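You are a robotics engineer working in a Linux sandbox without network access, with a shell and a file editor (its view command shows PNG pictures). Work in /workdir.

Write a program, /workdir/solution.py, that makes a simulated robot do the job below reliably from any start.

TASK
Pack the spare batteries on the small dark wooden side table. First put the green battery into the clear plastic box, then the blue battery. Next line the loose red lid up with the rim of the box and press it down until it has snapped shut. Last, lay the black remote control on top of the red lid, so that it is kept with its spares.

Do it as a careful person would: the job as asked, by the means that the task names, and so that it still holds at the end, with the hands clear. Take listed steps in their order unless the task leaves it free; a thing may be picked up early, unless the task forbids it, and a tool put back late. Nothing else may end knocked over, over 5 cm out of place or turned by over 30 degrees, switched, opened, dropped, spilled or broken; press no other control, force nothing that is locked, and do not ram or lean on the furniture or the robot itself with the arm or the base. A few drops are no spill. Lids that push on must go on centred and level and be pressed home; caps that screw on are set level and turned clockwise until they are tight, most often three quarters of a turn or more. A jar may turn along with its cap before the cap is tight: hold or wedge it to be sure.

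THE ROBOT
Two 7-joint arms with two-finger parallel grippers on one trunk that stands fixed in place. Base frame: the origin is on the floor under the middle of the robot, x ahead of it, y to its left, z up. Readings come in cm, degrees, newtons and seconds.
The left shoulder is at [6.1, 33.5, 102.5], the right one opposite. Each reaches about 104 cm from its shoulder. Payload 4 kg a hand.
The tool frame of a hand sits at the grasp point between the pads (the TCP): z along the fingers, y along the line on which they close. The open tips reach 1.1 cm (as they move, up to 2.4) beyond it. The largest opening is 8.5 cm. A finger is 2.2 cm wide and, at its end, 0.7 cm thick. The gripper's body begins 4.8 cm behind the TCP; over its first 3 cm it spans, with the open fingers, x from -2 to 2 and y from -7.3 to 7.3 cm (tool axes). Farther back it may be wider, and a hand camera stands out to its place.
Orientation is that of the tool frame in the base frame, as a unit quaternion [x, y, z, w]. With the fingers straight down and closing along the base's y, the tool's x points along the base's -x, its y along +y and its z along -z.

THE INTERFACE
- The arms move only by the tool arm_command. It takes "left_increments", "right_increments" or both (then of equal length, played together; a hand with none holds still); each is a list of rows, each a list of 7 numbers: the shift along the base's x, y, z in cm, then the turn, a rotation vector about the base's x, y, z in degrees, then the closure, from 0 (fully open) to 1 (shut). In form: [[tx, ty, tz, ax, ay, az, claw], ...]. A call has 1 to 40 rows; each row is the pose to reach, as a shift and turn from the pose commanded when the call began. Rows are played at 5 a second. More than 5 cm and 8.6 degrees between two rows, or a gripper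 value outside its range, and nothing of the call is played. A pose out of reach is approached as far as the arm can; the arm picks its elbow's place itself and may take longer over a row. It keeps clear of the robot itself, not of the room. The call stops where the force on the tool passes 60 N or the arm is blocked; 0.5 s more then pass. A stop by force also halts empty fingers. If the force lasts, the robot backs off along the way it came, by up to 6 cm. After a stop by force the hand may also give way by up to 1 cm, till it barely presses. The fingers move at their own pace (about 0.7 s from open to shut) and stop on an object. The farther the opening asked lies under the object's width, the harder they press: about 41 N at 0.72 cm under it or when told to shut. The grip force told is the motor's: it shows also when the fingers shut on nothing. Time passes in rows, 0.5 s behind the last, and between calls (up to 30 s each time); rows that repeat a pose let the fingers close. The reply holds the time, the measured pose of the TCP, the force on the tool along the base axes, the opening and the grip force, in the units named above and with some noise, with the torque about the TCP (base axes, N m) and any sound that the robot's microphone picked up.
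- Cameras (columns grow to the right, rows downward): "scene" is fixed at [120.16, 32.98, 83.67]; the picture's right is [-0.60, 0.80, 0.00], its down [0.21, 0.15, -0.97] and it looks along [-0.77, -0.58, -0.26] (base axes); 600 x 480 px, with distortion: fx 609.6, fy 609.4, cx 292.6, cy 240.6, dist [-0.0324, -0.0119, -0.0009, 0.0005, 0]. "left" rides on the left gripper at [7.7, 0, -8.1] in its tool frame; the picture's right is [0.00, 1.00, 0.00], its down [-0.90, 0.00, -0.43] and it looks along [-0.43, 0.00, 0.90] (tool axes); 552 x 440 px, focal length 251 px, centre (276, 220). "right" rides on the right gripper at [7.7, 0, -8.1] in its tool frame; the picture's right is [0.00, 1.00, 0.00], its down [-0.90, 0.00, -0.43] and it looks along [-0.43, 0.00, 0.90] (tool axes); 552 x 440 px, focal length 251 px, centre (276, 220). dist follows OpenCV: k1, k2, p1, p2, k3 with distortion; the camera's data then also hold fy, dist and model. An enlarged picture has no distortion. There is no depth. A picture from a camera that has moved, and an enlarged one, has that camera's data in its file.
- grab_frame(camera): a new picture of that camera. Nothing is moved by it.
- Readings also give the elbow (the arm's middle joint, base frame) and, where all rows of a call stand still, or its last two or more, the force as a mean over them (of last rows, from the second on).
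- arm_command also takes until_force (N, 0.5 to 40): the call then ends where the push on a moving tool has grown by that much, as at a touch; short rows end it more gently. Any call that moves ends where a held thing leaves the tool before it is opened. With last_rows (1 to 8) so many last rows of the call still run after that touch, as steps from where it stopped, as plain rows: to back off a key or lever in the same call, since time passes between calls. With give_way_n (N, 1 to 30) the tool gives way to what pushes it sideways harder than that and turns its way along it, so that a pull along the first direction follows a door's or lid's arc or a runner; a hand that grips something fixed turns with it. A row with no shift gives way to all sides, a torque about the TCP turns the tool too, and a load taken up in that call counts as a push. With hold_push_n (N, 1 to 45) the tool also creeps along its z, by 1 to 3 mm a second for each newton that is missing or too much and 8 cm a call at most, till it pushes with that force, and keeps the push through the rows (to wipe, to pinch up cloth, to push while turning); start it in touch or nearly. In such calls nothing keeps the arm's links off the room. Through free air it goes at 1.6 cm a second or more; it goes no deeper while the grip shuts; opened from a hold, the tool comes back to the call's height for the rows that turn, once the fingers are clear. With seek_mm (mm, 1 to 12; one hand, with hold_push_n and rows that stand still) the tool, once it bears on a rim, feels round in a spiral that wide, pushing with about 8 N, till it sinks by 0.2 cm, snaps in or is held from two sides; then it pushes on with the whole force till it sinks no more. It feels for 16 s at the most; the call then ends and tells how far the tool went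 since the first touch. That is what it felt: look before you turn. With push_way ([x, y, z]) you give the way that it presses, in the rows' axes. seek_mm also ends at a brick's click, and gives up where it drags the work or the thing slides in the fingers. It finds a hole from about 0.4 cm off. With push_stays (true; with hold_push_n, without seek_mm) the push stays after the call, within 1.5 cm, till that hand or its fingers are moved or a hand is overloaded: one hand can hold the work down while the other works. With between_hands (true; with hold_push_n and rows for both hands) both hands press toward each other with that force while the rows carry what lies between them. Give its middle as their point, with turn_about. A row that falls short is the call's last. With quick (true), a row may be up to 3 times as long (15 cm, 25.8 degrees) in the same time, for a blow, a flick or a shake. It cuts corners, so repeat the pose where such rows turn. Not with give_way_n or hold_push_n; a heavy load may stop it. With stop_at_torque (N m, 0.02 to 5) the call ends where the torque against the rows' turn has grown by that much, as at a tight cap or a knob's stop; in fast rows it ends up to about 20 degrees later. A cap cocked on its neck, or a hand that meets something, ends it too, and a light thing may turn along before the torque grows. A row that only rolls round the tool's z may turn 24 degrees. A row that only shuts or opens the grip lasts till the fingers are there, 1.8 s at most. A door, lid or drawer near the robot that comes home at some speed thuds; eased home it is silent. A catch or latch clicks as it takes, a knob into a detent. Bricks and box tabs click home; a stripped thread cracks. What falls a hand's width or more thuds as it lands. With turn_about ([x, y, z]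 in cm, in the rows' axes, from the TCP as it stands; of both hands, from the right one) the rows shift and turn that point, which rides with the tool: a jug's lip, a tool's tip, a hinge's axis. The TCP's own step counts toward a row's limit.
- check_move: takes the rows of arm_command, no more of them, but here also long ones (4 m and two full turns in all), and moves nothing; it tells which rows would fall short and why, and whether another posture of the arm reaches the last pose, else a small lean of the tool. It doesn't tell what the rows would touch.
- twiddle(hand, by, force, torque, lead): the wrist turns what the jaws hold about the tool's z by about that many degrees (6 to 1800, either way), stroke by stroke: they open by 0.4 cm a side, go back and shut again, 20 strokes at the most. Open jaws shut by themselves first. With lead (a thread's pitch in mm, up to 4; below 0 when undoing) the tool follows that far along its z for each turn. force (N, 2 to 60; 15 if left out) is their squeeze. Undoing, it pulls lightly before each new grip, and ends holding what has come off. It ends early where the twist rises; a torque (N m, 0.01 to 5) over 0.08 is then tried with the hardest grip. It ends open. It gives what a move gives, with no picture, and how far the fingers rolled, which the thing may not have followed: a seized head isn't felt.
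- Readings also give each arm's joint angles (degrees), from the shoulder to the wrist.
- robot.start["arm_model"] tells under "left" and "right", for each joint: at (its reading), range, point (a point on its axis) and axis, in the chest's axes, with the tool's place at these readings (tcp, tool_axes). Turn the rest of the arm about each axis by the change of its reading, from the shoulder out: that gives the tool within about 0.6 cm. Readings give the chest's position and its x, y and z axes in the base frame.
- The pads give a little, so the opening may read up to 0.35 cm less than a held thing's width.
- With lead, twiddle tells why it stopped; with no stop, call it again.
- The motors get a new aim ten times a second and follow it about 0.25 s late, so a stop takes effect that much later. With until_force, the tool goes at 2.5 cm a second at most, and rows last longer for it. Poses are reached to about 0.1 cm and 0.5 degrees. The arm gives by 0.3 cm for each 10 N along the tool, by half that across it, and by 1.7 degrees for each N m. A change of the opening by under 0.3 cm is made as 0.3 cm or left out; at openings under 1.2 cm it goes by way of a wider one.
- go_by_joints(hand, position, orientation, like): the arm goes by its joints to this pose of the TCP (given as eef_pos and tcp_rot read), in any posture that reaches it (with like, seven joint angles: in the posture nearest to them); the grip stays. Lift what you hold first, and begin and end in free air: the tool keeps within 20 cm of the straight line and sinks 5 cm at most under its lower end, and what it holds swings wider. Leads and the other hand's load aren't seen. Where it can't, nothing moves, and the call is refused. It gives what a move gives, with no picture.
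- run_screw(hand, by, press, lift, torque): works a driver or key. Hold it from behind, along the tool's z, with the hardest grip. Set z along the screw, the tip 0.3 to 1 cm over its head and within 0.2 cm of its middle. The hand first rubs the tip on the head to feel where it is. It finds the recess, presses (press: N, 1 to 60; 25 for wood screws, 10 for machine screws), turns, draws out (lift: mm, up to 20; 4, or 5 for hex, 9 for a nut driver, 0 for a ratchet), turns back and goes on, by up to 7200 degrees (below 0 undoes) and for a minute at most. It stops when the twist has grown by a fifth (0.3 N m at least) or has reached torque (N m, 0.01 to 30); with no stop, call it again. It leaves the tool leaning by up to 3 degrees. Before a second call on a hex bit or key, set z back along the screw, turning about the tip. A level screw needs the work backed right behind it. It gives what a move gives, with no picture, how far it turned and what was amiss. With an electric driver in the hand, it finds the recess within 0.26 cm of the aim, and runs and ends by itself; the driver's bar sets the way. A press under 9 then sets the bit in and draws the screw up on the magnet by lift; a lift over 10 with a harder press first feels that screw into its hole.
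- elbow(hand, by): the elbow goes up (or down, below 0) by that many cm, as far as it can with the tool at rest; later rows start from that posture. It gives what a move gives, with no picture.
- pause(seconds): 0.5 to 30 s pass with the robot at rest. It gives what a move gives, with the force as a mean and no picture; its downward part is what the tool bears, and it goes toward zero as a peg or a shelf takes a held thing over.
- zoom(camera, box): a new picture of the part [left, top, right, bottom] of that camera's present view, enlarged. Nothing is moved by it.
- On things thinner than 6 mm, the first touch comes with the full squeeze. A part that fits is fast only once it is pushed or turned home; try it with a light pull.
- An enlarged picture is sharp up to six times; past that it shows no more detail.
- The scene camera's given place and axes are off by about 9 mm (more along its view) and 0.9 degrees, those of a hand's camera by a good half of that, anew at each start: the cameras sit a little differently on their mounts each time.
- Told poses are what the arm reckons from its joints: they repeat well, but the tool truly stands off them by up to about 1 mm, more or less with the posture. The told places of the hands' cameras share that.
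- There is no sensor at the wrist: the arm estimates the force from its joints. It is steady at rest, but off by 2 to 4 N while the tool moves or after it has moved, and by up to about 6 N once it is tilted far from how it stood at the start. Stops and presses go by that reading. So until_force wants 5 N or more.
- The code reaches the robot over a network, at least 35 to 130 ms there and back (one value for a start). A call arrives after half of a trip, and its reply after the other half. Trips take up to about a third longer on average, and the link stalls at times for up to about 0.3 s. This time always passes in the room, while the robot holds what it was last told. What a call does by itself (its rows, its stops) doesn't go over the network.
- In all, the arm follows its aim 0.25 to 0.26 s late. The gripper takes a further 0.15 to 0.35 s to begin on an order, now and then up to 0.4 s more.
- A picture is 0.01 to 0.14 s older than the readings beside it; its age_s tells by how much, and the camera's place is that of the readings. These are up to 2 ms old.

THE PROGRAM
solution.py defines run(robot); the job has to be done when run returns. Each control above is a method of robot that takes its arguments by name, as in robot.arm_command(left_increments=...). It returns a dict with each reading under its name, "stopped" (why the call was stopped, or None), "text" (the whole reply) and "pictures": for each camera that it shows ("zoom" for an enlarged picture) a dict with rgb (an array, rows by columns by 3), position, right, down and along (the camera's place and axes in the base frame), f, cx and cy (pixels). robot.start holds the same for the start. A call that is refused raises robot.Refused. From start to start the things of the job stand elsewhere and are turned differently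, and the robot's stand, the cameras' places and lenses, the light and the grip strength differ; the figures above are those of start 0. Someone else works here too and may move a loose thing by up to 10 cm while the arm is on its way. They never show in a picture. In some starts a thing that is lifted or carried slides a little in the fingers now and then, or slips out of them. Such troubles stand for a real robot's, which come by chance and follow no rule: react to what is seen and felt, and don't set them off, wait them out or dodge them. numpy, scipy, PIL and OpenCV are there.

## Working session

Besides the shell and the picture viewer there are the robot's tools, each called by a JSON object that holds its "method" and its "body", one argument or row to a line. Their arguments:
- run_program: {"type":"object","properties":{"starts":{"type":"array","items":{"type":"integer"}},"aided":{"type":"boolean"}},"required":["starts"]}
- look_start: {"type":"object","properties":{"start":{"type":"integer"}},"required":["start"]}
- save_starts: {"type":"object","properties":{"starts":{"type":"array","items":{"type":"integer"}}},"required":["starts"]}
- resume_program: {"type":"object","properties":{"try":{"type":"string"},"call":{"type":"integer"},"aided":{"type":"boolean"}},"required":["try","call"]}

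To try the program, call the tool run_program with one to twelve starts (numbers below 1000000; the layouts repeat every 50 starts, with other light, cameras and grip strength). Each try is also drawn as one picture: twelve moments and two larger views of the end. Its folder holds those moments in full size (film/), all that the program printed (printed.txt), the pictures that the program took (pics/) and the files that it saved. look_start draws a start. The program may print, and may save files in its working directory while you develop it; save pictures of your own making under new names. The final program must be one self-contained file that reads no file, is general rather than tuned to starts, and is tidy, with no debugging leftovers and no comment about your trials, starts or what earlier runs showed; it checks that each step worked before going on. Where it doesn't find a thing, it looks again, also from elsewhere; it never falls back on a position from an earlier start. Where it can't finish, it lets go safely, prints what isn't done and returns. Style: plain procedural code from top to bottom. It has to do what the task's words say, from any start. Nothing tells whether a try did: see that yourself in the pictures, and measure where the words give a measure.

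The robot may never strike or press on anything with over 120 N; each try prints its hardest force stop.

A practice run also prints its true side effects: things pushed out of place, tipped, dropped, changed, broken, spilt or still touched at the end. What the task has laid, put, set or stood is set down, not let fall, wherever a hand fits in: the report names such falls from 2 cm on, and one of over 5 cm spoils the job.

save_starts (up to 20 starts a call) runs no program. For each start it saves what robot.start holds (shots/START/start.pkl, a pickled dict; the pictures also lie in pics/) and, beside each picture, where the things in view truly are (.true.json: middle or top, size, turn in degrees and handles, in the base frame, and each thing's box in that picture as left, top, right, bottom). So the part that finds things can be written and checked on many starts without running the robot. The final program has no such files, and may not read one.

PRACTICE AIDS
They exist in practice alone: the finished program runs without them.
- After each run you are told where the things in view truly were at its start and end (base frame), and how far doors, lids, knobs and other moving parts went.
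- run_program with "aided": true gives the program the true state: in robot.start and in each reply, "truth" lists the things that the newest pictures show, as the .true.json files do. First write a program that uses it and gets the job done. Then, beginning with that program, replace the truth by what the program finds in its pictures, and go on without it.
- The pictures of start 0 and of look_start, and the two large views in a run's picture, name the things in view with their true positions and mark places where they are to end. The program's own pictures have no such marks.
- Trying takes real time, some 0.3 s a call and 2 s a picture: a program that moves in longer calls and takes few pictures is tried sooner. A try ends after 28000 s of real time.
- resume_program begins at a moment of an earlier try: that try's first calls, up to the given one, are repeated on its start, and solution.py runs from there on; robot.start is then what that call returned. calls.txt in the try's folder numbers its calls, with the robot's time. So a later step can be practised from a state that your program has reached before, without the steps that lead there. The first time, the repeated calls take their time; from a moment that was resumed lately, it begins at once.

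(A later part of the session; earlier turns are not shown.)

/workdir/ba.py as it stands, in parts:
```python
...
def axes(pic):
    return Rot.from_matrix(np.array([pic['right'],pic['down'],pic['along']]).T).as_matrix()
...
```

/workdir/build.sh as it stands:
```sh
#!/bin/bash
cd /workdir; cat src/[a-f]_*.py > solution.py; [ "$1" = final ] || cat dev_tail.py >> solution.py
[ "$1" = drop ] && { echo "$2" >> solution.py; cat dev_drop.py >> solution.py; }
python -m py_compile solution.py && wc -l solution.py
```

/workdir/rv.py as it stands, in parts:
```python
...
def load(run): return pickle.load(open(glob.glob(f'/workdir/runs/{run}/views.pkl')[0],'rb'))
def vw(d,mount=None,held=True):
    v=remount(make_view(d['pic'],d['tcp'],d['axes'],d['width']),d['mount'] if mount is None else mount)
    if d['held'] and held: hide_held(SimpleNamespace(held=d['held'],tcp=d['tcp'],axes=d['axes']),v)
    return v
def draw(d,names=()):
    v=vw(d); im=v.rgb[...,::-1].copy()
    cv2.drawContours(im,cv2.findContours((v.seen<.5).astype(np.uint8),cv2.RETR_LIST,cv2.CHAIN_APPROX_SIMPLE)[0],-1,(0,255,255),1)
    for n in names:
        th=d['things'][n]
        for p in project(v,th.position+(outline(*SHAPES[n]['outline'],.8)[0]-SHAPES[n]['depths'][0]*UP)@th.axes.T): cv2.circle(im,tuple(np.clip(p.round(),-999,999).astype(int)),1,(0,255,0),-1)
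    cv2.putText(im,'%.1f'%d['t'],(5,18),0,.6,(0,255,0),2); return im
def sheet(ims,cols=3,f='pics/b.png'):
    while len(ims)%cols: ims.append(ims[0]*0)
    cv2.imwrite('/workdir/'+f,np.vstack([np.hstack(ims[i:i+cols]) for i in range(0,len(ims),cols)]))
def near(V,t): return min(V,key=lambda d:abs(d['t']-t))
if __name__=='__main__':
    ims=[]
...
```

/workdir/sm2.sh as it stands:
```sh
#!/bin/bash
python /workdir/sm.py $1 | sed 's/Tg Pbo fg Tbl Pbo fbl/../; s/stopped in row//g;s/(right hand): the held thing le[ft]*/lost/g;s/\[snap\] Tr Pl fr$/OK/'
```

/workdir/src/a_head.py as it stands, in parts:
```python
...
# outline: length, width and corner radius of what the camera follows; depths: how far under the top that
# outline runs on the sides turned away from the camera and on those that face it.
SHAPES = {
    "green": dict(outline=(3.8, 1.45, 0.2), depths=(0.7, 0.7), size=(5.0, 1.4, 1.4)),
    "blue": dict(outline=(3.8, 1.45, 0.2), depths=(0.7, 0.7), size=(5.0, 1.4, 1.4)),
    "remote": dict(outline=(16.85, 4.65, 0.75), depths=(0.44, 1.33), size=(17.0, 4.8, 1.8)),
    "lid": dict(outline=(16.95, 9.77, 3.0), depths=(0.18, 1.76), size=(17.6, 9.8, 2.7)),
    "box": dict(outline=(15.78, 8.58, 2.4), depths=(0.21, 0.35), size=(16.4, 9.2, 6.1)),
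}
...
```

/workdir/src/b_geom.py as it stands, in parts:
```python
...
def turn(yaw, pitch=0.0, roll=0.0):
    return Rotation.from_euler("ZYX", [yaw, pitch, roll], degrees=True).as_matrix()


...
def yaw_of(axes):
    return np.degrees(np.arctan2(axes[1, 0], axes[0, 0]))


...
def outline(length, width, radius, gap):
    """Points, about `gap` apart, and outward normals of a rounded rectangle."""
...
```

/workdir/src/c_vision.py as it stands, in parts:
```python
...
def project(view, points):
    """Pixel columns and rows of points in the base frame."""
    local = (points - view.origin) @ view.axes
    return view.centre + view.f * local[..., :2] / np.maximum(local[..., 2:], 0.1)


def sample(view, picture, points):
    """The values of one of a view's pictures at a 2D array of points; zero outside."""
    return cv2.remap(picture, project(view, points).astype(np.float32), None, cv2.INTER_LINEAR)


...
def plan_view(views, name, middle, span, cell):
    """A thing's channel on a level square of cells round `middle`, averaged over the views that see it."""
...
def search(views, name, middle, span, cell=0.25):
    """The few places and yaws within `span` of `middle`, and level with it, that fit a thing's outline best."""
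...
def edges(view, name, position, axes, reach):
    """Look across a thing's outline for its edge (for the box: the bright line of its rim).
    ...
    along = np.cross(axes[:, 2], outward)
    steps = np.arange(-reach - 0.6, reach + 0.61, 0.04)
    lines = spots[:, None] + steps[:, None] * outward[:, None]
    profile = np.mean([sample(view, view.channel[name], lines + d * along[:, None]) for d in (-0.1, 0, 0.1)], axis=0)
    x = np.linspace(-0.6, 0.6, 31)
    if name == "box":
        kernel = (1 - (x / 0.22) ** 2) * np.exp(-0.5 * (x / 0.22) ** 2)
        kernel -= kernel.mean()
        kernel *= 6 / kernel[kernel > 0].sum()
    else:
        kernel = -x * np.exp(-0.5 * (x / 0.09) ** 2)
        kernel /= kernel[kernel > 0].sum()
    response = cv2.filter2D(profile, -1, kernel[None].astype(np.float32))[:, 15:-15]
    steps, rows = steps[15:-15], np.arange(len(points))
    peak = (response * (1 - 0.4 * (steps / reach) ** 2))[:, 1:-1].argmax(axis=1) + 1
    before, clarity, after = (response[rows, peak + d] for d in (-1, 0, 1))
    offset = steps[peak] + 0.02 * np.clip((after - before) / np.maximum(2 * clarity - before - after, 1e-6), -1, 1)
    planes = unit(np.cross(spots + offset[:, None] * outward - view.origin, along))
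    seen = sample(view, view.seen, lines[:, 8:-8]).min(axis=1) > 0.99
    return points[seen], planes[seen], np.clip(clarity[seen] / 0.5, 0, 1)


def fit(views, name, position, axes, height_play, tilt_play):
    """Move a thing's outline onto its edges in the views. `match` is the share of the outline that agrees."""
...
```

{"method": "run_program", "body": {
  "starts": [28,26,17,50,51,52,55,56],
  "aided": true
}}

```text
start 28: the program ran to its end; ended at 249 s after 156 calls; force stops 0; side effects: none; picture: runs/027_start28/film.png
truly, at the start (base frame, cm): rechargeable battery middle [74.7, 6.0, 47.7], turned -101.0 degrees; food box middle [68.8, -21.3, 50.0], turned -67.0 degrees; rechargeable battery middle [58.1, -2.2, 47.7], turned 137.0 degrees; disc player remote middle [48.8, 3.2, 47.9], turned -14.0 degrees; lid middle [49.5, -19.5, 48.3], turned -90.0 degrees; disc player remote eject button middle [49.4, 9.9, 49.0], slid to -0.0 (shut 0.0, open 0.2); disc player remote stop button middle [50.9, 7.0, 49.0], slid to -0.0 (shut 0.0, open 0.2); disc player remote play button middle [48.8, 7.5, 49.0], slid to -0.0 (shut 0.0, open 0.2); coaster middle [72.0, -2.3, 47.2], turned -90.0 degrees; grey cushion middle [17.1, -48.0, 52.3]
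truly, at the end (base frame, cm): rechargeable battery middle [67.2, -18.8, 48.1], turned -63.0 degrees; food box middle [67.8, -21.8, 50.0], turned -67.0 degrees; rechargeable battery middle [69.7, -24.7, 48.1], turned 115.0 degrees; disc player remote middle [67.9, -21.9, 54.7], turned 23.0 degrees; lid middle [67.8, -21.8, 52.9], turned 113.0 degrees; disc player remote play button middle [65.2, -18.4, 55.8], slid to -0.0 (shut 0.0, open 0.2); disc player remote eject button middle [64.3, -16.2, 55.8], slid to -0.0 (shut 0.0, open 0.2); disc player remote stop button middle [67.2, -17.6, 55.8], slid to -0.0 (shut 0.0, open 0.2); coaster middle [72.0, -2.3, 47.2], turned -90.0 degrees
truly, parts that move: disc player remote eject button slides from 0 (shut) to 2 (open) mm: -0 at the start, -0 to -0 on the way, -0 at the end; disc player remote stop button slides from 0 (shut) to 2 (open) mm: -0 at the start, -0 to -0 on the way, -0 at the end; disc player remote play button slides from 0 (shut) to 2 (open) mm: -0 at the start, -0 to -0 on the way, -0 at the end
Done: both batteries are in the shut box and the remote lies on its lid.

start 26: the program ran to its end; ended at 220 s after 128 calls; force stops 0; side effects: none; picture: runs/027_start26/film.png
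truly, at the start (base frame, cm): rechargeable battery middle [61.1, 4.0, 47.7], turned 0.0 degrees; food box middle [64.7, -11.3, 50.0], turned 169.0 degrees; rechargeable battery middle [57.6, -3.0, 47.7], turned -90.0 degrees; disc player remote middle [49.6, 3.0, 47.9], turned -90.0 degrees; lid middle [46.1, -15.0, 48.8], turned -90.0 degrees; disc player remote eject button middle [56.2, 4.1, 49.0], slid to -0.0 (shut 0.0, open 0.2); disc player remote play button middle [53.8, 4.1, 49.0], slid to -0.0 (shut 0.0, open 0.2); disc player remote stop button middle [53.8, 1.9, 49.0], slid to -0.0 (shut 0.0, open 0.2); coaster middle [68.6, 2.0, 47.2], turned -90.0 degrees
truly, at the end (base frame, cm): rechargeable battery middle [65.0, -12.4, 48.1], turned 81.0 degrees; food box middle [63.7, -10.7, 50.0], turned 169.0 degrees; rechargeable battery middle [65.5, -9.6, 48.1], turned -103.0 degrees; disc player remote middle [63.6, -10.5, 54.7], turned -100.0 degrees; lid middle [63.7, -10.7, 52.9], turned 169.0 degrees; disc player remote play button middle [67.9, -10.2, 55.8], slid to -0.0 (shut 0.0, open 0.2); disc player remote eject button middle [70.3, -10.6, 55.8], slid to -0.0 (shut 0.0, open 0.2); disc player remote stop button middle [67.5, -12.3, 55.8], slid to -0.0 (shut 0.0, open 0.2); coaster middle [68.6, 2.0, 47.2], turned -90.0 degrees
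truly, parts that move: disc player remote eject button slides from 0 (shut) to 2 (open) mm: -0 at the start, -0 to -0 on the way, -0 at the end; disc player remote play button slides from 0 (shut) to 2 (open) mm: -0 at the start, -0 to -0 on the way, -0 at the end; disc player remote stop button slides from 0 (shut) to 2 (open) mm: -0 at the start, -0 to -0 on the way, -0 at the end
Done: both batteries are in the shut box and the remote lies on its lid.

start 17: the program ran to its end; ended at 219 s after 129 calls; force stops 0; side effects: none; picture: runs/027_start17/film.png
truly, at the start (base frame, cm): rechargeable battery middle [68.5, 4.8, 47.7], turned 37.0 degrees; food box middle [74.8, -22.9, 50.0], turned 3.0 degrees; rechargeable battery middle [66.4, -13.0, 47.7], turned 148.0 degrees; disc player remote middle [56.3, -2.1, 47.9], turned -57.0 degrees; lid middle [54.5, -20.5, 48.3], turned -90.0 degrees; disc player remote eject button middle [61.3, 2.4, 49.0], slid to -0.0 (shut 0.0, open 0.2); disc player remote play button middle [59.2, 1.1, 49.0], slid to -0.0 (shut 0.0, open 0.2); disc player remote stop button middle [60.4, -0.8, 49.0], slid to -0.0 (shut 0.0, open 0.2)
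truly, at the end (base frame, cm): rechargeable battery middle [76.4, -22.1, 48.1], turned 93.0 degrees; food box middle [74.8, -23.4, 50.0], turned 3.0 degrees; rechargeable battery middle [76.6, -24.7, 48.1], turned 94.0 degrees; disc player remote middle [74.7, -23.4, 54.7], turned -86.0 degrees; lid middle [74.8, -23.4, 52.9], turned 3.0 degrees; disc player remote play button middle [78.9, -22.0, 55.8], slid to -0.0 (shut 0.0, open 0.2); disc player remote stop button middle [79.0, -24.2, 55.8], slid to -0.0 (shut 0.0, open 0.2); disc player remote eject button middle [81.3, -21.9, 55.8], slid to -0.0 (shut 0.0, open 0.2); coaster middle [77.0, -3.4, 47.2], turned -90.0 degrees
truly, parts that move: disc player remote eject button slides from 0 (shut) to 2 (open) mm: -0 at the start, -0 to -0 on the way, -0 at the end; disc player remote play button slides from 0 (shut) to 2 (open) mm: -0 at the start, -0 to -0 on the way, -0 at the end; disc player remote stop button slides from 0 (shut) to 2 (open) mm: -0 at the start, -0 to -0 on the way, -0 at the end
Done: both batteries are in the shut box and the remote lies on its lid.

start 50: the program ran to its end; ended at 199 s after 122 calls; force stops 0; side effects: none; picture: runs/027_start50/film.png
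truly, at the start (base frame, cm): rechargeable battery middle [73.6, 0.4, 47.7], turned 5.0 degrees; food box middle [78.6, -19.6, 50.0], turned 82.0 degrees; rechargeable battery middle [69.2, -18.4, 47.7], turned -13.0 degrees; disc player remote middle [56.5, 4.0, 47.9], turned -111.0 degrees; lid middle [58.4, -15.0, 48.8], turned -90.0 degrees; disc player remote play button middle [60.8, 3.5, 49.0], slid to -0.0 (shut 0.0, open 0.2); disc player remote eject button middle [63.1, 2.6, 49.0], slid to -0.0 (shut 0.0, open 0.2); disc player remote stop button middle [60.0, 1.4, 49.0], slid to -0.0 (shut 0.0, open 0.2); coaster middle [80.9, 2.0, 47.2], turned -90.0 degrees
truly, at the end (base frame, cm): rechargeable battery middle [80.4, -21.5, 48.1], turned -8.0 degrees; food box middle [78.8, -19.7, 50.0], turned 83.0 degrees; rechargeable battery middle [78.0, -18.9, 48.1], turned -7.0 degrees; disc player remote middle [78.9, -19.4, 54.7], turned 172.0 degrees; lid middle [78.8, -19.7, 52.9], turned -97.0 degrees; disc player remote stop button middle [77.3, -23.4, 55.8], slid to -0.0 (shut 0.0, open 0.2); disc player remote play button middle [79.4, -23.7, 55.8], slid to -0.0 (shut 0.0, open 0.2); disc player remote eject button middle [79.1, -26.1, 55.8], slid to -0.0 (shut 0.0, open 0.2); coaster middle [80.9, 2.0, 47.2], turned -90.0 degrees
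truly, parts that move: disc player remote play button slides from 0 (shut) to 2 (open) mm: -0 at the start, -0 to -0 on the way, -0 at the end; disc player remote eject button slides from 0 (shut) to 2 (open) mm: -0 at the start, -0 to -0 on the way, -0 at the end; disc player remote stop button slides from 0 (shut) to 2 (open) mm: -0 at the start, -0 to -0 on the way, -0 at the end
Done: both batteries are in the shut box and the remote lies on its lid.

start 51: the program ran to its end; ended at 198 s after 125 calls; force stops 0; side effects: none; picture: runs/027_start51/film.png
truly, at the start (base frame, cm): rechargeable battery middle [66.2, 0.7, 47.7], turned 96.0 degrees; food box middle [69.9, -26.2, 50.0], turned 37.0 degrees; rechargeable battery middle [61.0, -11.2, 47.7], turned -90.0 degrees; disc player remote middle [53.0, -5.2, 47.9], turned -90.0 degrees; lid middle [49.5, -23.2, 48.8], turned -90.0 degrees; disc player remote play button middle [57.2, -4.1, 49.0], slid to -0.0 (shut 0.0, open 0.2); disc player remote eject button middle [59.6, -4.1, 49.0], slid to -0.0 (shut 0.0, open 0.2); disc player remote stop button middle [57.2, -6.3, 49.0], slid to -0.0 (shut 0.0, open 0.2); coaster middle [72.0, -6.2, 47.2], turned -90.0 degrees
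truly, at the end (base frame, cm): rechargeable battery middle [72.8, -24.9, 48.1], turned 38.0 degrees; food box middle [70.1, -26.7, 50.0], turned 36.0 degrees; rechargeable battery middle [67.4, -28.7, 48.1], turned -143.0 degrees; disc player remote middle [70.1, -26.7, 54.7], turned -54.0 degrees; lid middle [70.1, -26.7, 52.9], turned -144.0 degrees; disc player remote play button middle [72.9, -23.4, 55.8], slid to -0.0 (shut 0.0, open 0.2); disc player remote stop button middle [74.1, -25.1, 55.8], slid to -0.0 (shut 0.0, open 0.2); disc player remote eject button middle [74.8, -22.0, 55.8], slid to -0.0 (shut 0.0, open 0.2); coaster middle [72.0, -6.2, 47.2], turned -90.0 degrees
truly, parts that move: disc player remote play button slides from 0 (shut) to 2 (open) mm: -0 at the start, -0 to -0 on the way, -0 at the end; disc player remote eject button slides from 0 (shut) to 2 (open) mm: -0 at the start, -0 to -0 on the way, -0 at the end; disc player remote stop button slides from 0 (shut) to 2 (open) mm: -0 at the start, -0 to -0 on the way, -0 at the end
Done: both batteries are in the shut box and the remote lies on its lid.

start 52: the program ran to its end; ended at 233 s after 140 calls; force stops 0; side effects: none; picture: runs/027_start52/film.png
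truly, at the start (base frame, cm): rechargeable battery middle [64.5, 1.4, 47.7], turned 0.0 degrees; food box middle [66.7, -20.0, 50.0], turned 104.0 degrees; rechargeable battery middle [61.0, -5.6, 47.7], turned -90.0 degrees; disc player remote middle [53.0, 0.4, 47.9], turned -90.0 degrees; lid middle [49.5, -17.6, 48.8], turned -90.0 degrees; disc player remote play button middle [57.2, 1.5, 49.0], slid to -0.0 (shut 0.0, open 0.2); disc player remote eject button middle [59.6, 1.5, 49.0], slid to -0.0 (shut 0.0, open 0.2); disc player remote stop button middle [57.2, -0.7, 49.0], slid to -0.0 (shut 0.0, open 0.2); coaster middle [72.0, -0.6, 47.2], turned -90.0 degrees
truly, at the end (base frame, cm): rechargeable battery middle [64.7, -22.1, 48.1], turned 16.0 degrees; food box middle [66.0, -20.2, 50.0], turned 104.0 degrees; rechargeable battery middle [67.9, -21.5, 48.1], turned -166.0 degrees; disc player remote middle [66.0, -20.0, 54.7], turned -167.0 degrees; lid middle [66.0, -20.2, 52.9], turned -76.0 degrees; disc player remote play button middle [68.0, -23.9, 55.8], slid to -0.0 (shut 0.0, open 0.2); disc player remote stop button middle [65.9, -24.4, 55.8], slid to -0.0 (shut 0.0, open 0.2); disc player remote eject button middle [68.6, -26.2, 55.8], slid to -0.0 (shut 0.0, open 0.2); coaster middle [72.0, -0.6, 47.2], turned -90.0 degrees
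truly, parts that move: disc player remote play button slides from 0 (shut) to 2 (open) mm: -0 at the start, -0 to -0 on the way, -0 at the end; disc player remote eject button slides from 0 (shut) to 2 (open) mm: -0 at the start, -0 to -0 on the way, -0 at the end; disc player remote stop button slides from 0 (shut) to 2 (open) mm: -0 at the start, -0 to -0 on the way, -0 at the end
Done: both batteries are in the shut box and the remote lies on its lid.

start 55: the program ran to its end; ended at 56 s after 33 calls; force stops 0; side effects: none; picture: runs/027_start55/film.png
truly, at the start (base frame, cm): rechargeable battery middle [77.8, 5.6, 47.7], turned 88.0 degrees; food box middle [82.0, -21.9, 50.0], turned 75.0 degrees; rechargeable battery middle [68.6, -6.6, 47.7], turned 37.0 degrees; disc player remote middle [56.6, 0.2, 47.9], turned -5.0 degrees; lid middle [59.5, -19.5, 48.3], turned -90.0 degrees; disc player remote eject button middle [56.1, 6.9, 49.0], slid to -0.0 (shut 0.0, open 0.2); disc player remote play button middle [55.9, 4.5, 49.0], slid to -0.0 (shut 0.0, open 0.2); disc player remote stop button middle [58.1, 4.3, 49.0], slid to -0.0 (shut 0.0, open 0.2); grey cushion middle [27.1, -48.0, 52.3]
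truly, at the end (base frame, cm): rechargeable battery middle [77.8, 5.6, 47.7], turned 88.0 degrees; food box middle [82.0, -21.9, 50.0], turned 75.0 degrees; rechargeable battery middle [68.6, -6.6, 47.7], turned 37.0 degrees; disc player remote middle [56.6, 0.2, 47.9], turned -5.0 degrees; lid middle [59.5, -19.5, 48.3], turned -90.0 degrees; coaster middle [82.0, -2.4, 47.2], turned -90.0 degrees; disc player remote stop button middle [58.1, 4.3, 49.0], slid to -0.0 (shut 0.0, open 0.2); disc player remote play button middle [55.9, 4.5, 49.0], slid to -0.0 (shut 0.0, open 0.2); disc player remote eject button middle [56.1, 6.9, 49.0], slid to -0.0 (shut 0.0, open 0.2)
truly, parts that move: disc player remote eject button slides from 0 (shut) to 2 (open) mm: -0 at the start, -0 to -0 on the way, -0 at the end; disc player remote play button slides from 0 (shut) to 2 (open) mm: -0 at the start, -0 to -0 on the way, -0 at the end; disc player remote stop button slides from 0 (shut) to 2 (open) mm: -0 at the start, -0 to -0 on the way, -0 at the end
Stopped: I can't find the remote. Not done: find the things; put the green battery into the box; put the blue battery into the box; put the lid on the box and press it shut; lay the remote on the lid.

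start 56: the program ran to its end; ended at 226 s after 136 calls; force stops 0; side effects: none; picture: runs/027_start56/film.png
truly, at the start (base frame, cm): rechargeable battery middle [68.9, -1.0, 47.7], turned 0.0 degrees; food box middle [68.7, -26.3, 50.0], turned -174.0 degrees; rechargeable battery middle [65.4, -8.0, 47.7], turned -90.0 degrees; disc player remote middle [57.4, -2.0, 47.9], turned -90.0 degrees; lid middle [53.9, -20.0, 48.8], turned -90.0 degrees; disc player remote play button middle [61.6, -0.9, 49.0], slid to -0.0 (shut 0.0, open 0.2); disc player remote stop button middle [61.6, -3.1, 49.0], slid to -0.0 (shut 0.0, open 0.2); disc player remote eject button middle [64.0, -0.9, 49.0], slid to -0.0 (shut 0.0, open 0.2); coaster middle [76.4, -3.0, 47.2], turned -90.0 degrees
truly, at the end (base frame, cm): rechargeable battery middle [69.9, -24.2, 48.1], turned -86.0 degrees; food box middle [68.4, -25.9, 50.0], turned -175.0 degrees; rechargeable battery middle [66.9, -27.4, 48.1], turned -87.0 degrees; disc player remote middle [68.2, -25.8, 54.7], turned -84.0 degrees; lid middle [68.4, -25.9, 52.9], turned -175.0 degrees; disc player remote play button middle [72.3, -24.3, 55.8], slid to -0.0 (shut 0.0, open 0.2); disc player remote stop button middle [72.5, -26.5, 55.8], slid to -0.0 (shut 0.0, open 0.2); disc player remote eject button middle [74.7, -24.0, 55.8], slid to -0.0 (shut 0.0, open 0.2); coaster middle [76.4, -3.0, 47.2], turned -90.0 degrees
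truly, parts that move: disc player remote play button slides from 0 (shut) to 2 (open) mm: -0 at the start, -0 to -0 on the way, -0 at the end; disc player remote stop button slides from 0 (shut) to 2 (open) mm: -0 at the start, -0 to -0 on the way, -0 at the end; disc player remote eject button slides from 0 (shut) to 2 (open) mm: -0 at the start, -0 to -0 on the way, -0 at the end
Done: both batteries are in the shut box and the remote lies on its lid.
```

```bash
cd /workdir && ./sm2.sh 027; python - <<'E'
from rv import *
V=load('027_start55'); 
for d in V: d['mount']=V[-1]['mount']
vs=[vw(d) for d in V[:5]]
pts,val=plan_view(vs,'remote',np.array([62,-5,48.]),22,.25)
g=search(vs,'remote',np.array([66,-11,48.8]),32); print(g)
for p,y in g+[(np.array([56.6,.2,48.8]),85)]:
    t=fit(vs,'remote',p,turn(y),1,.05); print(t.position,yaw_of(t.axes),t.match)
ims=[cv2.resize(draw(d),None,fx=.8,fy=.8) for d in V[:5]]
ims.append(cv2.resize(cv2.cvtColor(np.clip(val*127+127,0,255).astype(np.uint8),cv2.COLOR_GRAY2BGR),ims[0].shape[1::-1]))
sheet(ims,3)
E
```

```text
17 219.2 .. fl pinch seat DROP 0 0.87 fl pinch seat fl press [snap] Tr {185.1  6 lost} fr Tr Pl fr
26 219.9 .. fl pinch seat DROP 0 0.63 fl pinch seat fl NUDGE fl press OK
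28 248.8 .. fl pinch seat DROP 0 0.6 fl pinch seat {129.8  21 lost} fl pinch BACK fl pinch seat {182.7  7 lost} fl NUDGE fl press OK
50 198.9 .. fl pinch seat DROP 1 0.86 fl pinch seat fl press OK
51 197.5 .. fl pinch seat DROP 1 0.54 fl pinch seat fl press OK
52 232.7 .. fl pinch seat DROP 0 0.6 fl pinch BACK fl pinch seat fl press OK
55 56.1 ? SURVEY ? SURVEY ? LEAVE
56 226.2 .. fl pinch {115.8  3 lost} fl pinch seat DROP 1 0.77 fl pinch seat fl press OK
[(array([56.83,  0.08, 48.8 ]), 88), (array([74.83, 10.58, 48.8 ]), 176), (array([ 51.83, -20.67,  48.8 ]), 92), (array([ 66.83, -20.67,  48.8 ]), 88)]
[56.69  0.23 48.74] 85.16225677685865 0.28
[74.58 11.22 48.18] 176.82345277819962 0.36016096579476864
[ 52.09 -20.65  50.11] 91.07217986543 0.3500810372771475
[ 66.86 -20.2   48.04] 89.77022491779957 0.31857142857142856
[56.69  0.23 48.74] 85.16382882056986 0.2814285714285714
```

View /workdir/pics/b.png

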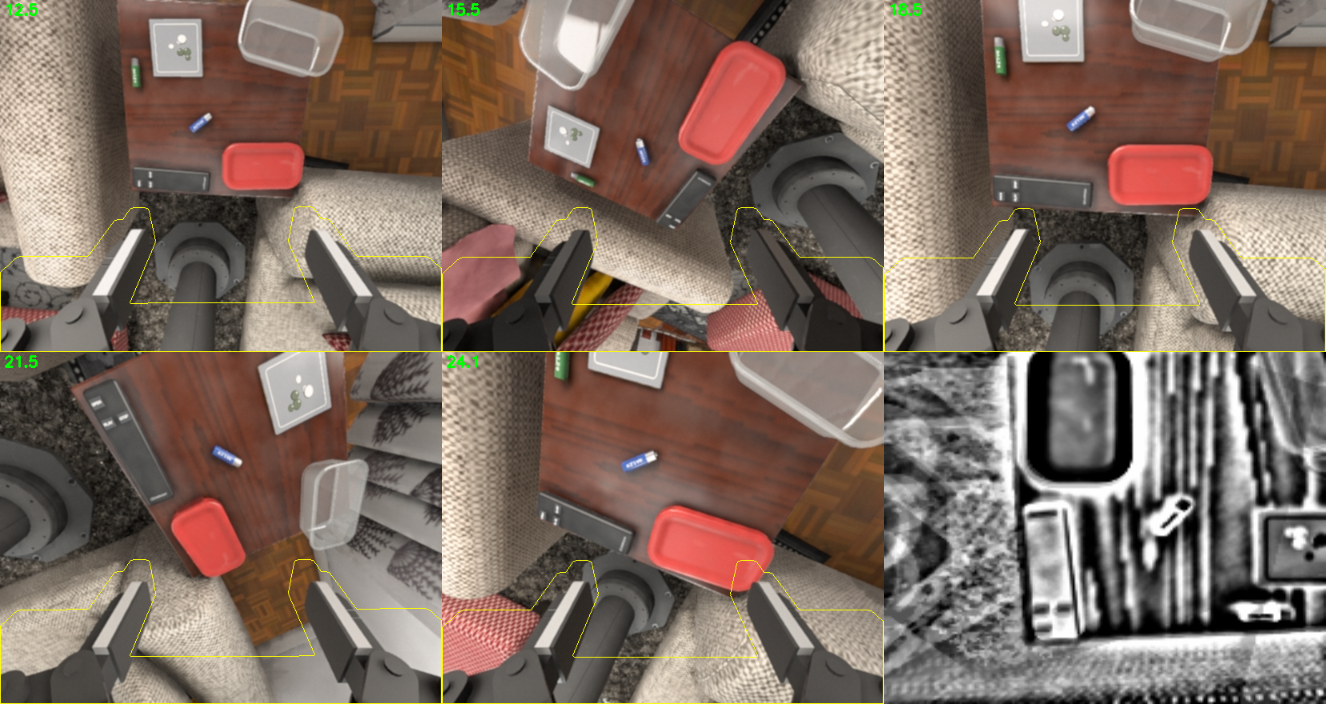

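```bash
cd /workdir && python - <<'E'
from rv import *
V=load('027_start55'); 
for d in V: d['mount']=V[-1]['mount']
vs=[vw(d) for d in V]
t=fit(vs[:5],'remote',np.array([56.6,.2,48.8]),turn(85),1,.05)
ims=[]
for v in vs[:5]:
    p,pl,c=edges(v,'remote',t.position,t.axes,.3)
    m=((t.position+p@t.axes.T-v.origin)*pl).sum(1)
    sides=[p[:,1]>2,p[:,1]<-2,p[:,0]>8,p[:,0]<-8]
    print([('%d c%.2f m%.2f'%(s.sum(),np.median(c[s]),np.median(abs(m[s])))) for s in sides if s.any()])
    q=project(v,t.position).astype(int); 
    pad=lambda a:cv2.copyMakeBorder(a,90,90,90,90,0)[q[1]+10:q[1]+170,q[0]+10:q[0]+170]
    ch=np.clip((v.channel['remote']+5.8)*160,0,255).astype(np.uint8)
    ims.append(cv2.resize(np.vstack([pad(v.rgb[...,::-1]),cv2.cvtColor(pad(ch),8)]),None,fx=1.7,fy=1.7))
sheet(ims,5)
E
```

```text
['56 c0.27 m0.04', '56 c0.26 m0.06', '16 c0.57 m0.07', '16 c0.43 m0.03']
['56 c0.25 m0.04', '56 c0.33 m0.06', '16 c0.13 m0.07', '16 c0.45 m0.07']
['56 c0.33 m0.05', '56 c0.28 m0.05', '16 c0.58 m0.03', '16 c0.51 m0.02']
['56 c0.35 m0.08', '56 c0.32 m0.04', '16 c1.00 m0.01', '16 c0.56 m0.02']
['56 c0.19 m0.07', '56 c0.48 m0.04', '16 c0.27 m0.03', '16 c0.46 m0.05']
```

View /workdir/pics/b.png

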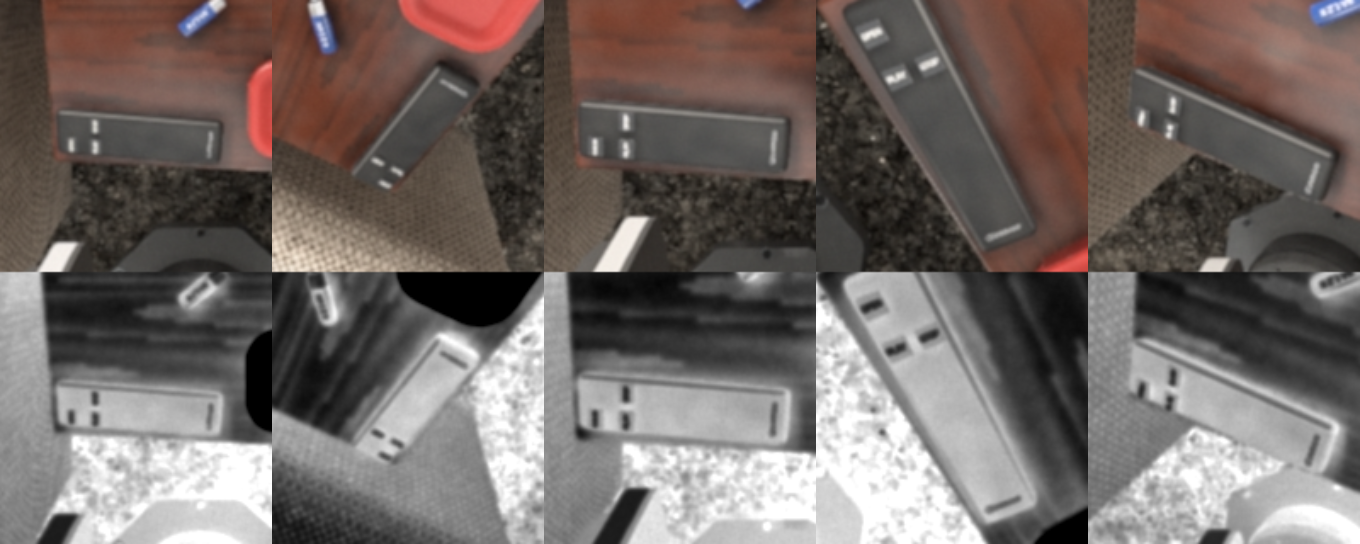

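```bash
cd /workdir && cat > roc.py <<'E'
from rv import *
from multiprocessing import Pool
TH=(.4,.25,.18,.12)
def scores(vs,t,name):
    M=[];W=[];P=[]
    for v in vs:
        p,pl,c=edges(v,name,t.position,t.axes,.3); M.append(abs(((t.position+p@t.axes.T-v.origin)*pl).sum(1))); W.append(c); P.append(p)
    M,W,P=map(np.concatenate,(M,W,P)); whole=len(vs)*len(outline(*SHAPES[name]['outline'],.3)[0])
    return [((M<.15)&(W>th)).sum()/max(len(M),.35*whole) for th in TH]
def one(run):
    V=load(run)
    if len(V)<6: return None
    for d in V[:5]: d['mount']=V[5]['mount']
    tr=V[5]['truth'].get('remote')
    if tr is None: return None
    out=[]
    for vs,mid,span,hp in (([vw(d) for d in V[:5]],np.array([66,-11,48.8]),32,1.),):
        for p,y in search(vs,'remote',mid,span):
            t=fit(vs,'remote',p,turn(y),hp,.05); ok=np.linalg.norm(t.position-tr[0])<1
            out.append((ok,scores(vs,t,'remote'),run,t.position.round(1)))
        # single close views without the remote in reach of the search
    for d in V[5:9]:
        vs=[vw(d)]
        mid=d['tcp']*[1,1,0]+[0,0,48.8]
        for p,y in search(vs,'remote',mid,12):
            t=fit(vs,'remote',p,turn(y),.05,.05)
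            if np.linalg.norm(t.position-tr[0])>2: out.append((False,scores(vs,t,'remote'),run+'c%d'%d['t'],t.position.round(1)))
    return out
if __name__=='__main__':
    runs=[d.split('/')[-1] for d in sorted(glob.glob('runs/02[1456789]_start*')+glob.glob('runs/03*_start*'))]
    R=[x for r in Pool(4).map(one,runs) if r for x in r]
    T=np.array([r[1] for r in R if r[0]]); F=np.array([r[1] for r in R if not r[0]])
    print(len(runs),len(T),len(F)); print(np.sort(T,0)[:4]); print(np.sort(F,0)[::-1][:6])
    for r in sorted([r for r in R if not r[0]],key=lambda r:-r[1][2])[:6]: print(np.round(r[1],2),*r[2:])
E
nproc; python roc.py
```

```text
2
42 42 607
[[0.28 0.74 0.83 0.84]
 [0.67 0.82 0.83 0.86]
 [0.69 0.82 0.84 0.86]
 [0.7  0.83 0.86 0.87]]
[[0.77 0.79 0.82 0.84]
 [0.76 0.77 0.77 0.8 ]
 [0.73 0.76 0.77 0.79]
 [0.72 0.75 0.76 0.77]
 [0.72 0.75 0.75 0.77]
 [0.72 0.74 0.75 0.77]]
[0.73 0.79 0.82 0.84] 026_start29 [60.9  4.1 48.6]
[0.69 0.75 0.77 0.79] 024_start10 [55.  -0.5 48.9]
[0.77 0.77 0.77 0.77] 026_start26c29 [53.4  3.1 48.9]
[0.76 0.76 0.76 0.76] 027_start26c29 [53.5  3.1 48.8]
[0.72 0.74 0.75 0.76] 026_start16c26 [58.4  2.9 48.9]
[0.69 0.7  0.75 0.77] 025_start15c25 [65.5  3.  48.8]
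```

```bash
cd /workdir && python - <<'E'
s=open('roc.py').read()
s=s.replace("    return [((M<.15)&(W>th)).sum()/max(len(M),.35*whole) for th in TH]","    w=np.where(abs(P[:,0])>SHAPES[name]['outline'][0]/2-SHAPES[name]['outline'][2],3.,1.)\n    return [(w*((M<.15)&(W>th))).sum()/max(w.sum(),.5*whole) for th in TH]")
s=s.replace("out.append((ok,scores(vs,t,'remote'),run,t.position.round(1)))","out.append((ok,scores(vs,t,'remote'),run,round(np.linalg.norm(t.position-tr[0]),1)))").replace("run+'c%d'%d['t'],t.position.round(1)))","run+'c%d'%d['t'],round(np.linalg.norm(t.position-tr[0]),1)))")
s+="""    print('far')
    for r in sorted([r for r in R if not r[0] and r[3]>9],key=lambda r:-r[1][2])[:5]: print(np.round(r[1],2),*r[2:])
"""
open('roc.py','w').write(s.replace('Pool(4)','Pool(2)'))
E
python roc.py
```

```text
42 42 607
[[0.41 0.72 0.73 0.76]
 [0.62 0.73 0.74 0.77]
 [0.63 0.75 0.77 0.79]
 [0.63 0.77 0.8  0.81]]
[[0.7  0.73 0.74 0.8 ]
 [0.7  0.73 0.73 0.76]
 [0.69 0.72 0.73 0.75]
 [0.69 0.7  0.73 0.74]
 [0.69 0.7  0.72 0.74]
 [0.68 0.7  0.71 0.73]]
[0.64 0.66 0.74 0.76] 025_start15c25 3.9
[0.65 0.69 0.73 0.75] 026_start16c26 4.0
[0.66 0.73 0.73 0.74] 021_start6c25 3.9
[0.68 0.73 0.73 0.74] 026_start25c29 4.0
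[0.69 0.72 0.72 0.72] 025_start21c26 4.0
[0.69 0.7  0.71 0.71] 026_start16c26 5.9
far
[0.33 0.54 0.61 0.68] 026_start29c48 41.5
[0.39 0.53 0.6  0.67] 024_start10c25 22.1
[0.39 0.51 0.57 0.68] 025_start10c25 21.9
[0.23 0.45 0.57 0.63] 024_start3c27 18.4
[0.28 0.43 0.55 0.62] 021_start18c25 24.4
```

```bash
cd /workdir && python - <<'E'
s=open('roc.py').read()
s=s.replace("    w=np.where(abs(P[:,0])>SHAPES[name]['outline'][0]/2-SHAPES[name]['outline'][2],3.,1.)\n    return [(w*((M<.15)&(W>th))).sum()/max(w.sum(),.5*whole) for th in TH]",
"""    g=t.position+np.array([[(x,y,0) for x in np.linspace(-7.5,7.5,16)] for y in (-1.4,0,1.4)])@t.axes.T
    c=np.vstack([sample(v,v.rgb.astype(np.float32),g)[sample(v,v.seen,g)>.9] for v in vs]+[np.zeros((1,3))])
    red=(c[:,0]-c[:,2])/(c.max(1)+20)
    return [((M<.15)&(W>th)).sum()/max(len(M),.35*whole) for th in TH[:3]]+[np.median(red),np.percentile(red,85),np.median(c.max(1))/100]""")
s=s.replace("print(np.sort(T,0)[:4]);","print(np.sort(T,0)[[0,1,2,-3,-2,-1]]);").replace("print(np.sort(F,0)[::-1][:6])","").replace("-r[1][2])[:5]","-r[1][1])[:14]").replace("-r[1][2])[:6]","-r[1][1])[:4]")
open('roc.py','w').write(s)
E
python roc.py
```

```text
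42 42 607
[[ 0.28  0.74  0.83 -0.17 -0.16  0.77]
 [ 0.67  0.82  0.83 -0.11 -0.1   0.81]
 [ 0.69  0.82  0.84 -0.09 -0.08  0.81]
 [ 0.97  0.99  0.99  0.05  0.07  1.13]
 [ 0.97  0.99  0.99  0.06  0.07  1.13]
 [ 0.98  0.99  0.99  0.08  0.09  1.27]]
[0.73 0.79 0.82 0.05 0.07 1.06] 026_start29 1.3
[0.77 0.77 0.77 0.04 0.12 1.03] 026_start26c29 3.8
[0.76 0.76 0.76 0.04 0.11 1.03] 027_start26c29 3.9
[ 0.72  0.75  0.75 -0.02  0.17  0.73] 021_start6c25 3.9
far
[0.47 0.65 0.72 0.09 0.1  1.48] 026_start29c48 41.5
[0.48 0.6  0.68 0.17 0.18 0.64] 024_start10c25 22.1
[0.37 0.6  0.66 0.22 0.23 0.8 ] 026_start29c28 22.1
[0.48 0.58 0.65 0.17 0.19 0.67] 025_start10c25 21.9
[0.46 0.56 0.66 0.17 0.21 0.96] 021_start0c28 21.5
[0.31 0.54 0.63 0.16 0.19 0.79] 024_start3c27 18.4
[0.44 0.53 0.6  0.17 0.19 0.83] 027_start50c26 21.5
[0.51 0.53 0.54 0.04 0.13 0.81] 024_start24c26 9.4
[0.37 0.52 0.65 0.11 0.12 0.88] 021_start18c25 24.4
[0.37 0.5  0.53 0.19 0.21 0.93] 025_start14c29 19.5
[0.4  0.49 0.54 0.15 0.39 1.34] 027_start50c43 30.0
[0.21 0.49 0.5  0.11 0.37 1.2 ] 021_start0c28 26.1
[0.45 0.49 0.49 0.38 0.42 1.  ] 025_start15c54 30.1
[0.49 0.49 0.5  0.04 0.14 0.52] 026_start22c55 38.4
```

```bash
cd /workdir && python - <<'E'
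def sub(f,a,b):
    s=open(f).read(); assert s.count(a)==1,(f,a,s.count(a)); open(f,'w').write(s.replace(a,b))
V='src/c_vision.py'; H='src/a_head.py'
sub(V,'''        kernel *= 6 / kernel[kernel > 0].sum()
    else:
        kernel = -x * np.exp(-0.5 * (x / 0.09) ** 2)
        kernel /= kernel[kernel > 0].sum()
''','''    else:
        kernel = -x * np.exp(-0.5 * (x / 0.09) ** 2)
    kernel /= kernel[kernel > 0].sum() * shape["contrast"]
''')
sub(V,'np.clip(clarity[seen] / 0.5, 0, 1)','np.clip(clarity[seen], 0, 1)')
s=open(H).read()
s=s.replace('(0.7, 0.7), size','(0.7, 0.7), contrast=0.5, size').replace('(0.44, 1.33), size','(0.44, 1.33), contrast=0.3, size').replace('(0.18, 1.76), size','(0.18, 1.76), contrast=0.5, size').replace('(0.21, 0.35), size','(0.21, 0.35), contrast=0.08, size')
s=s.replace("on those that face it.\n","on those that face it; contrast: that of a clear edge.\n")
open(H,'w').write(s)
E
./build.sh
```

```text
1156 solution.py
```

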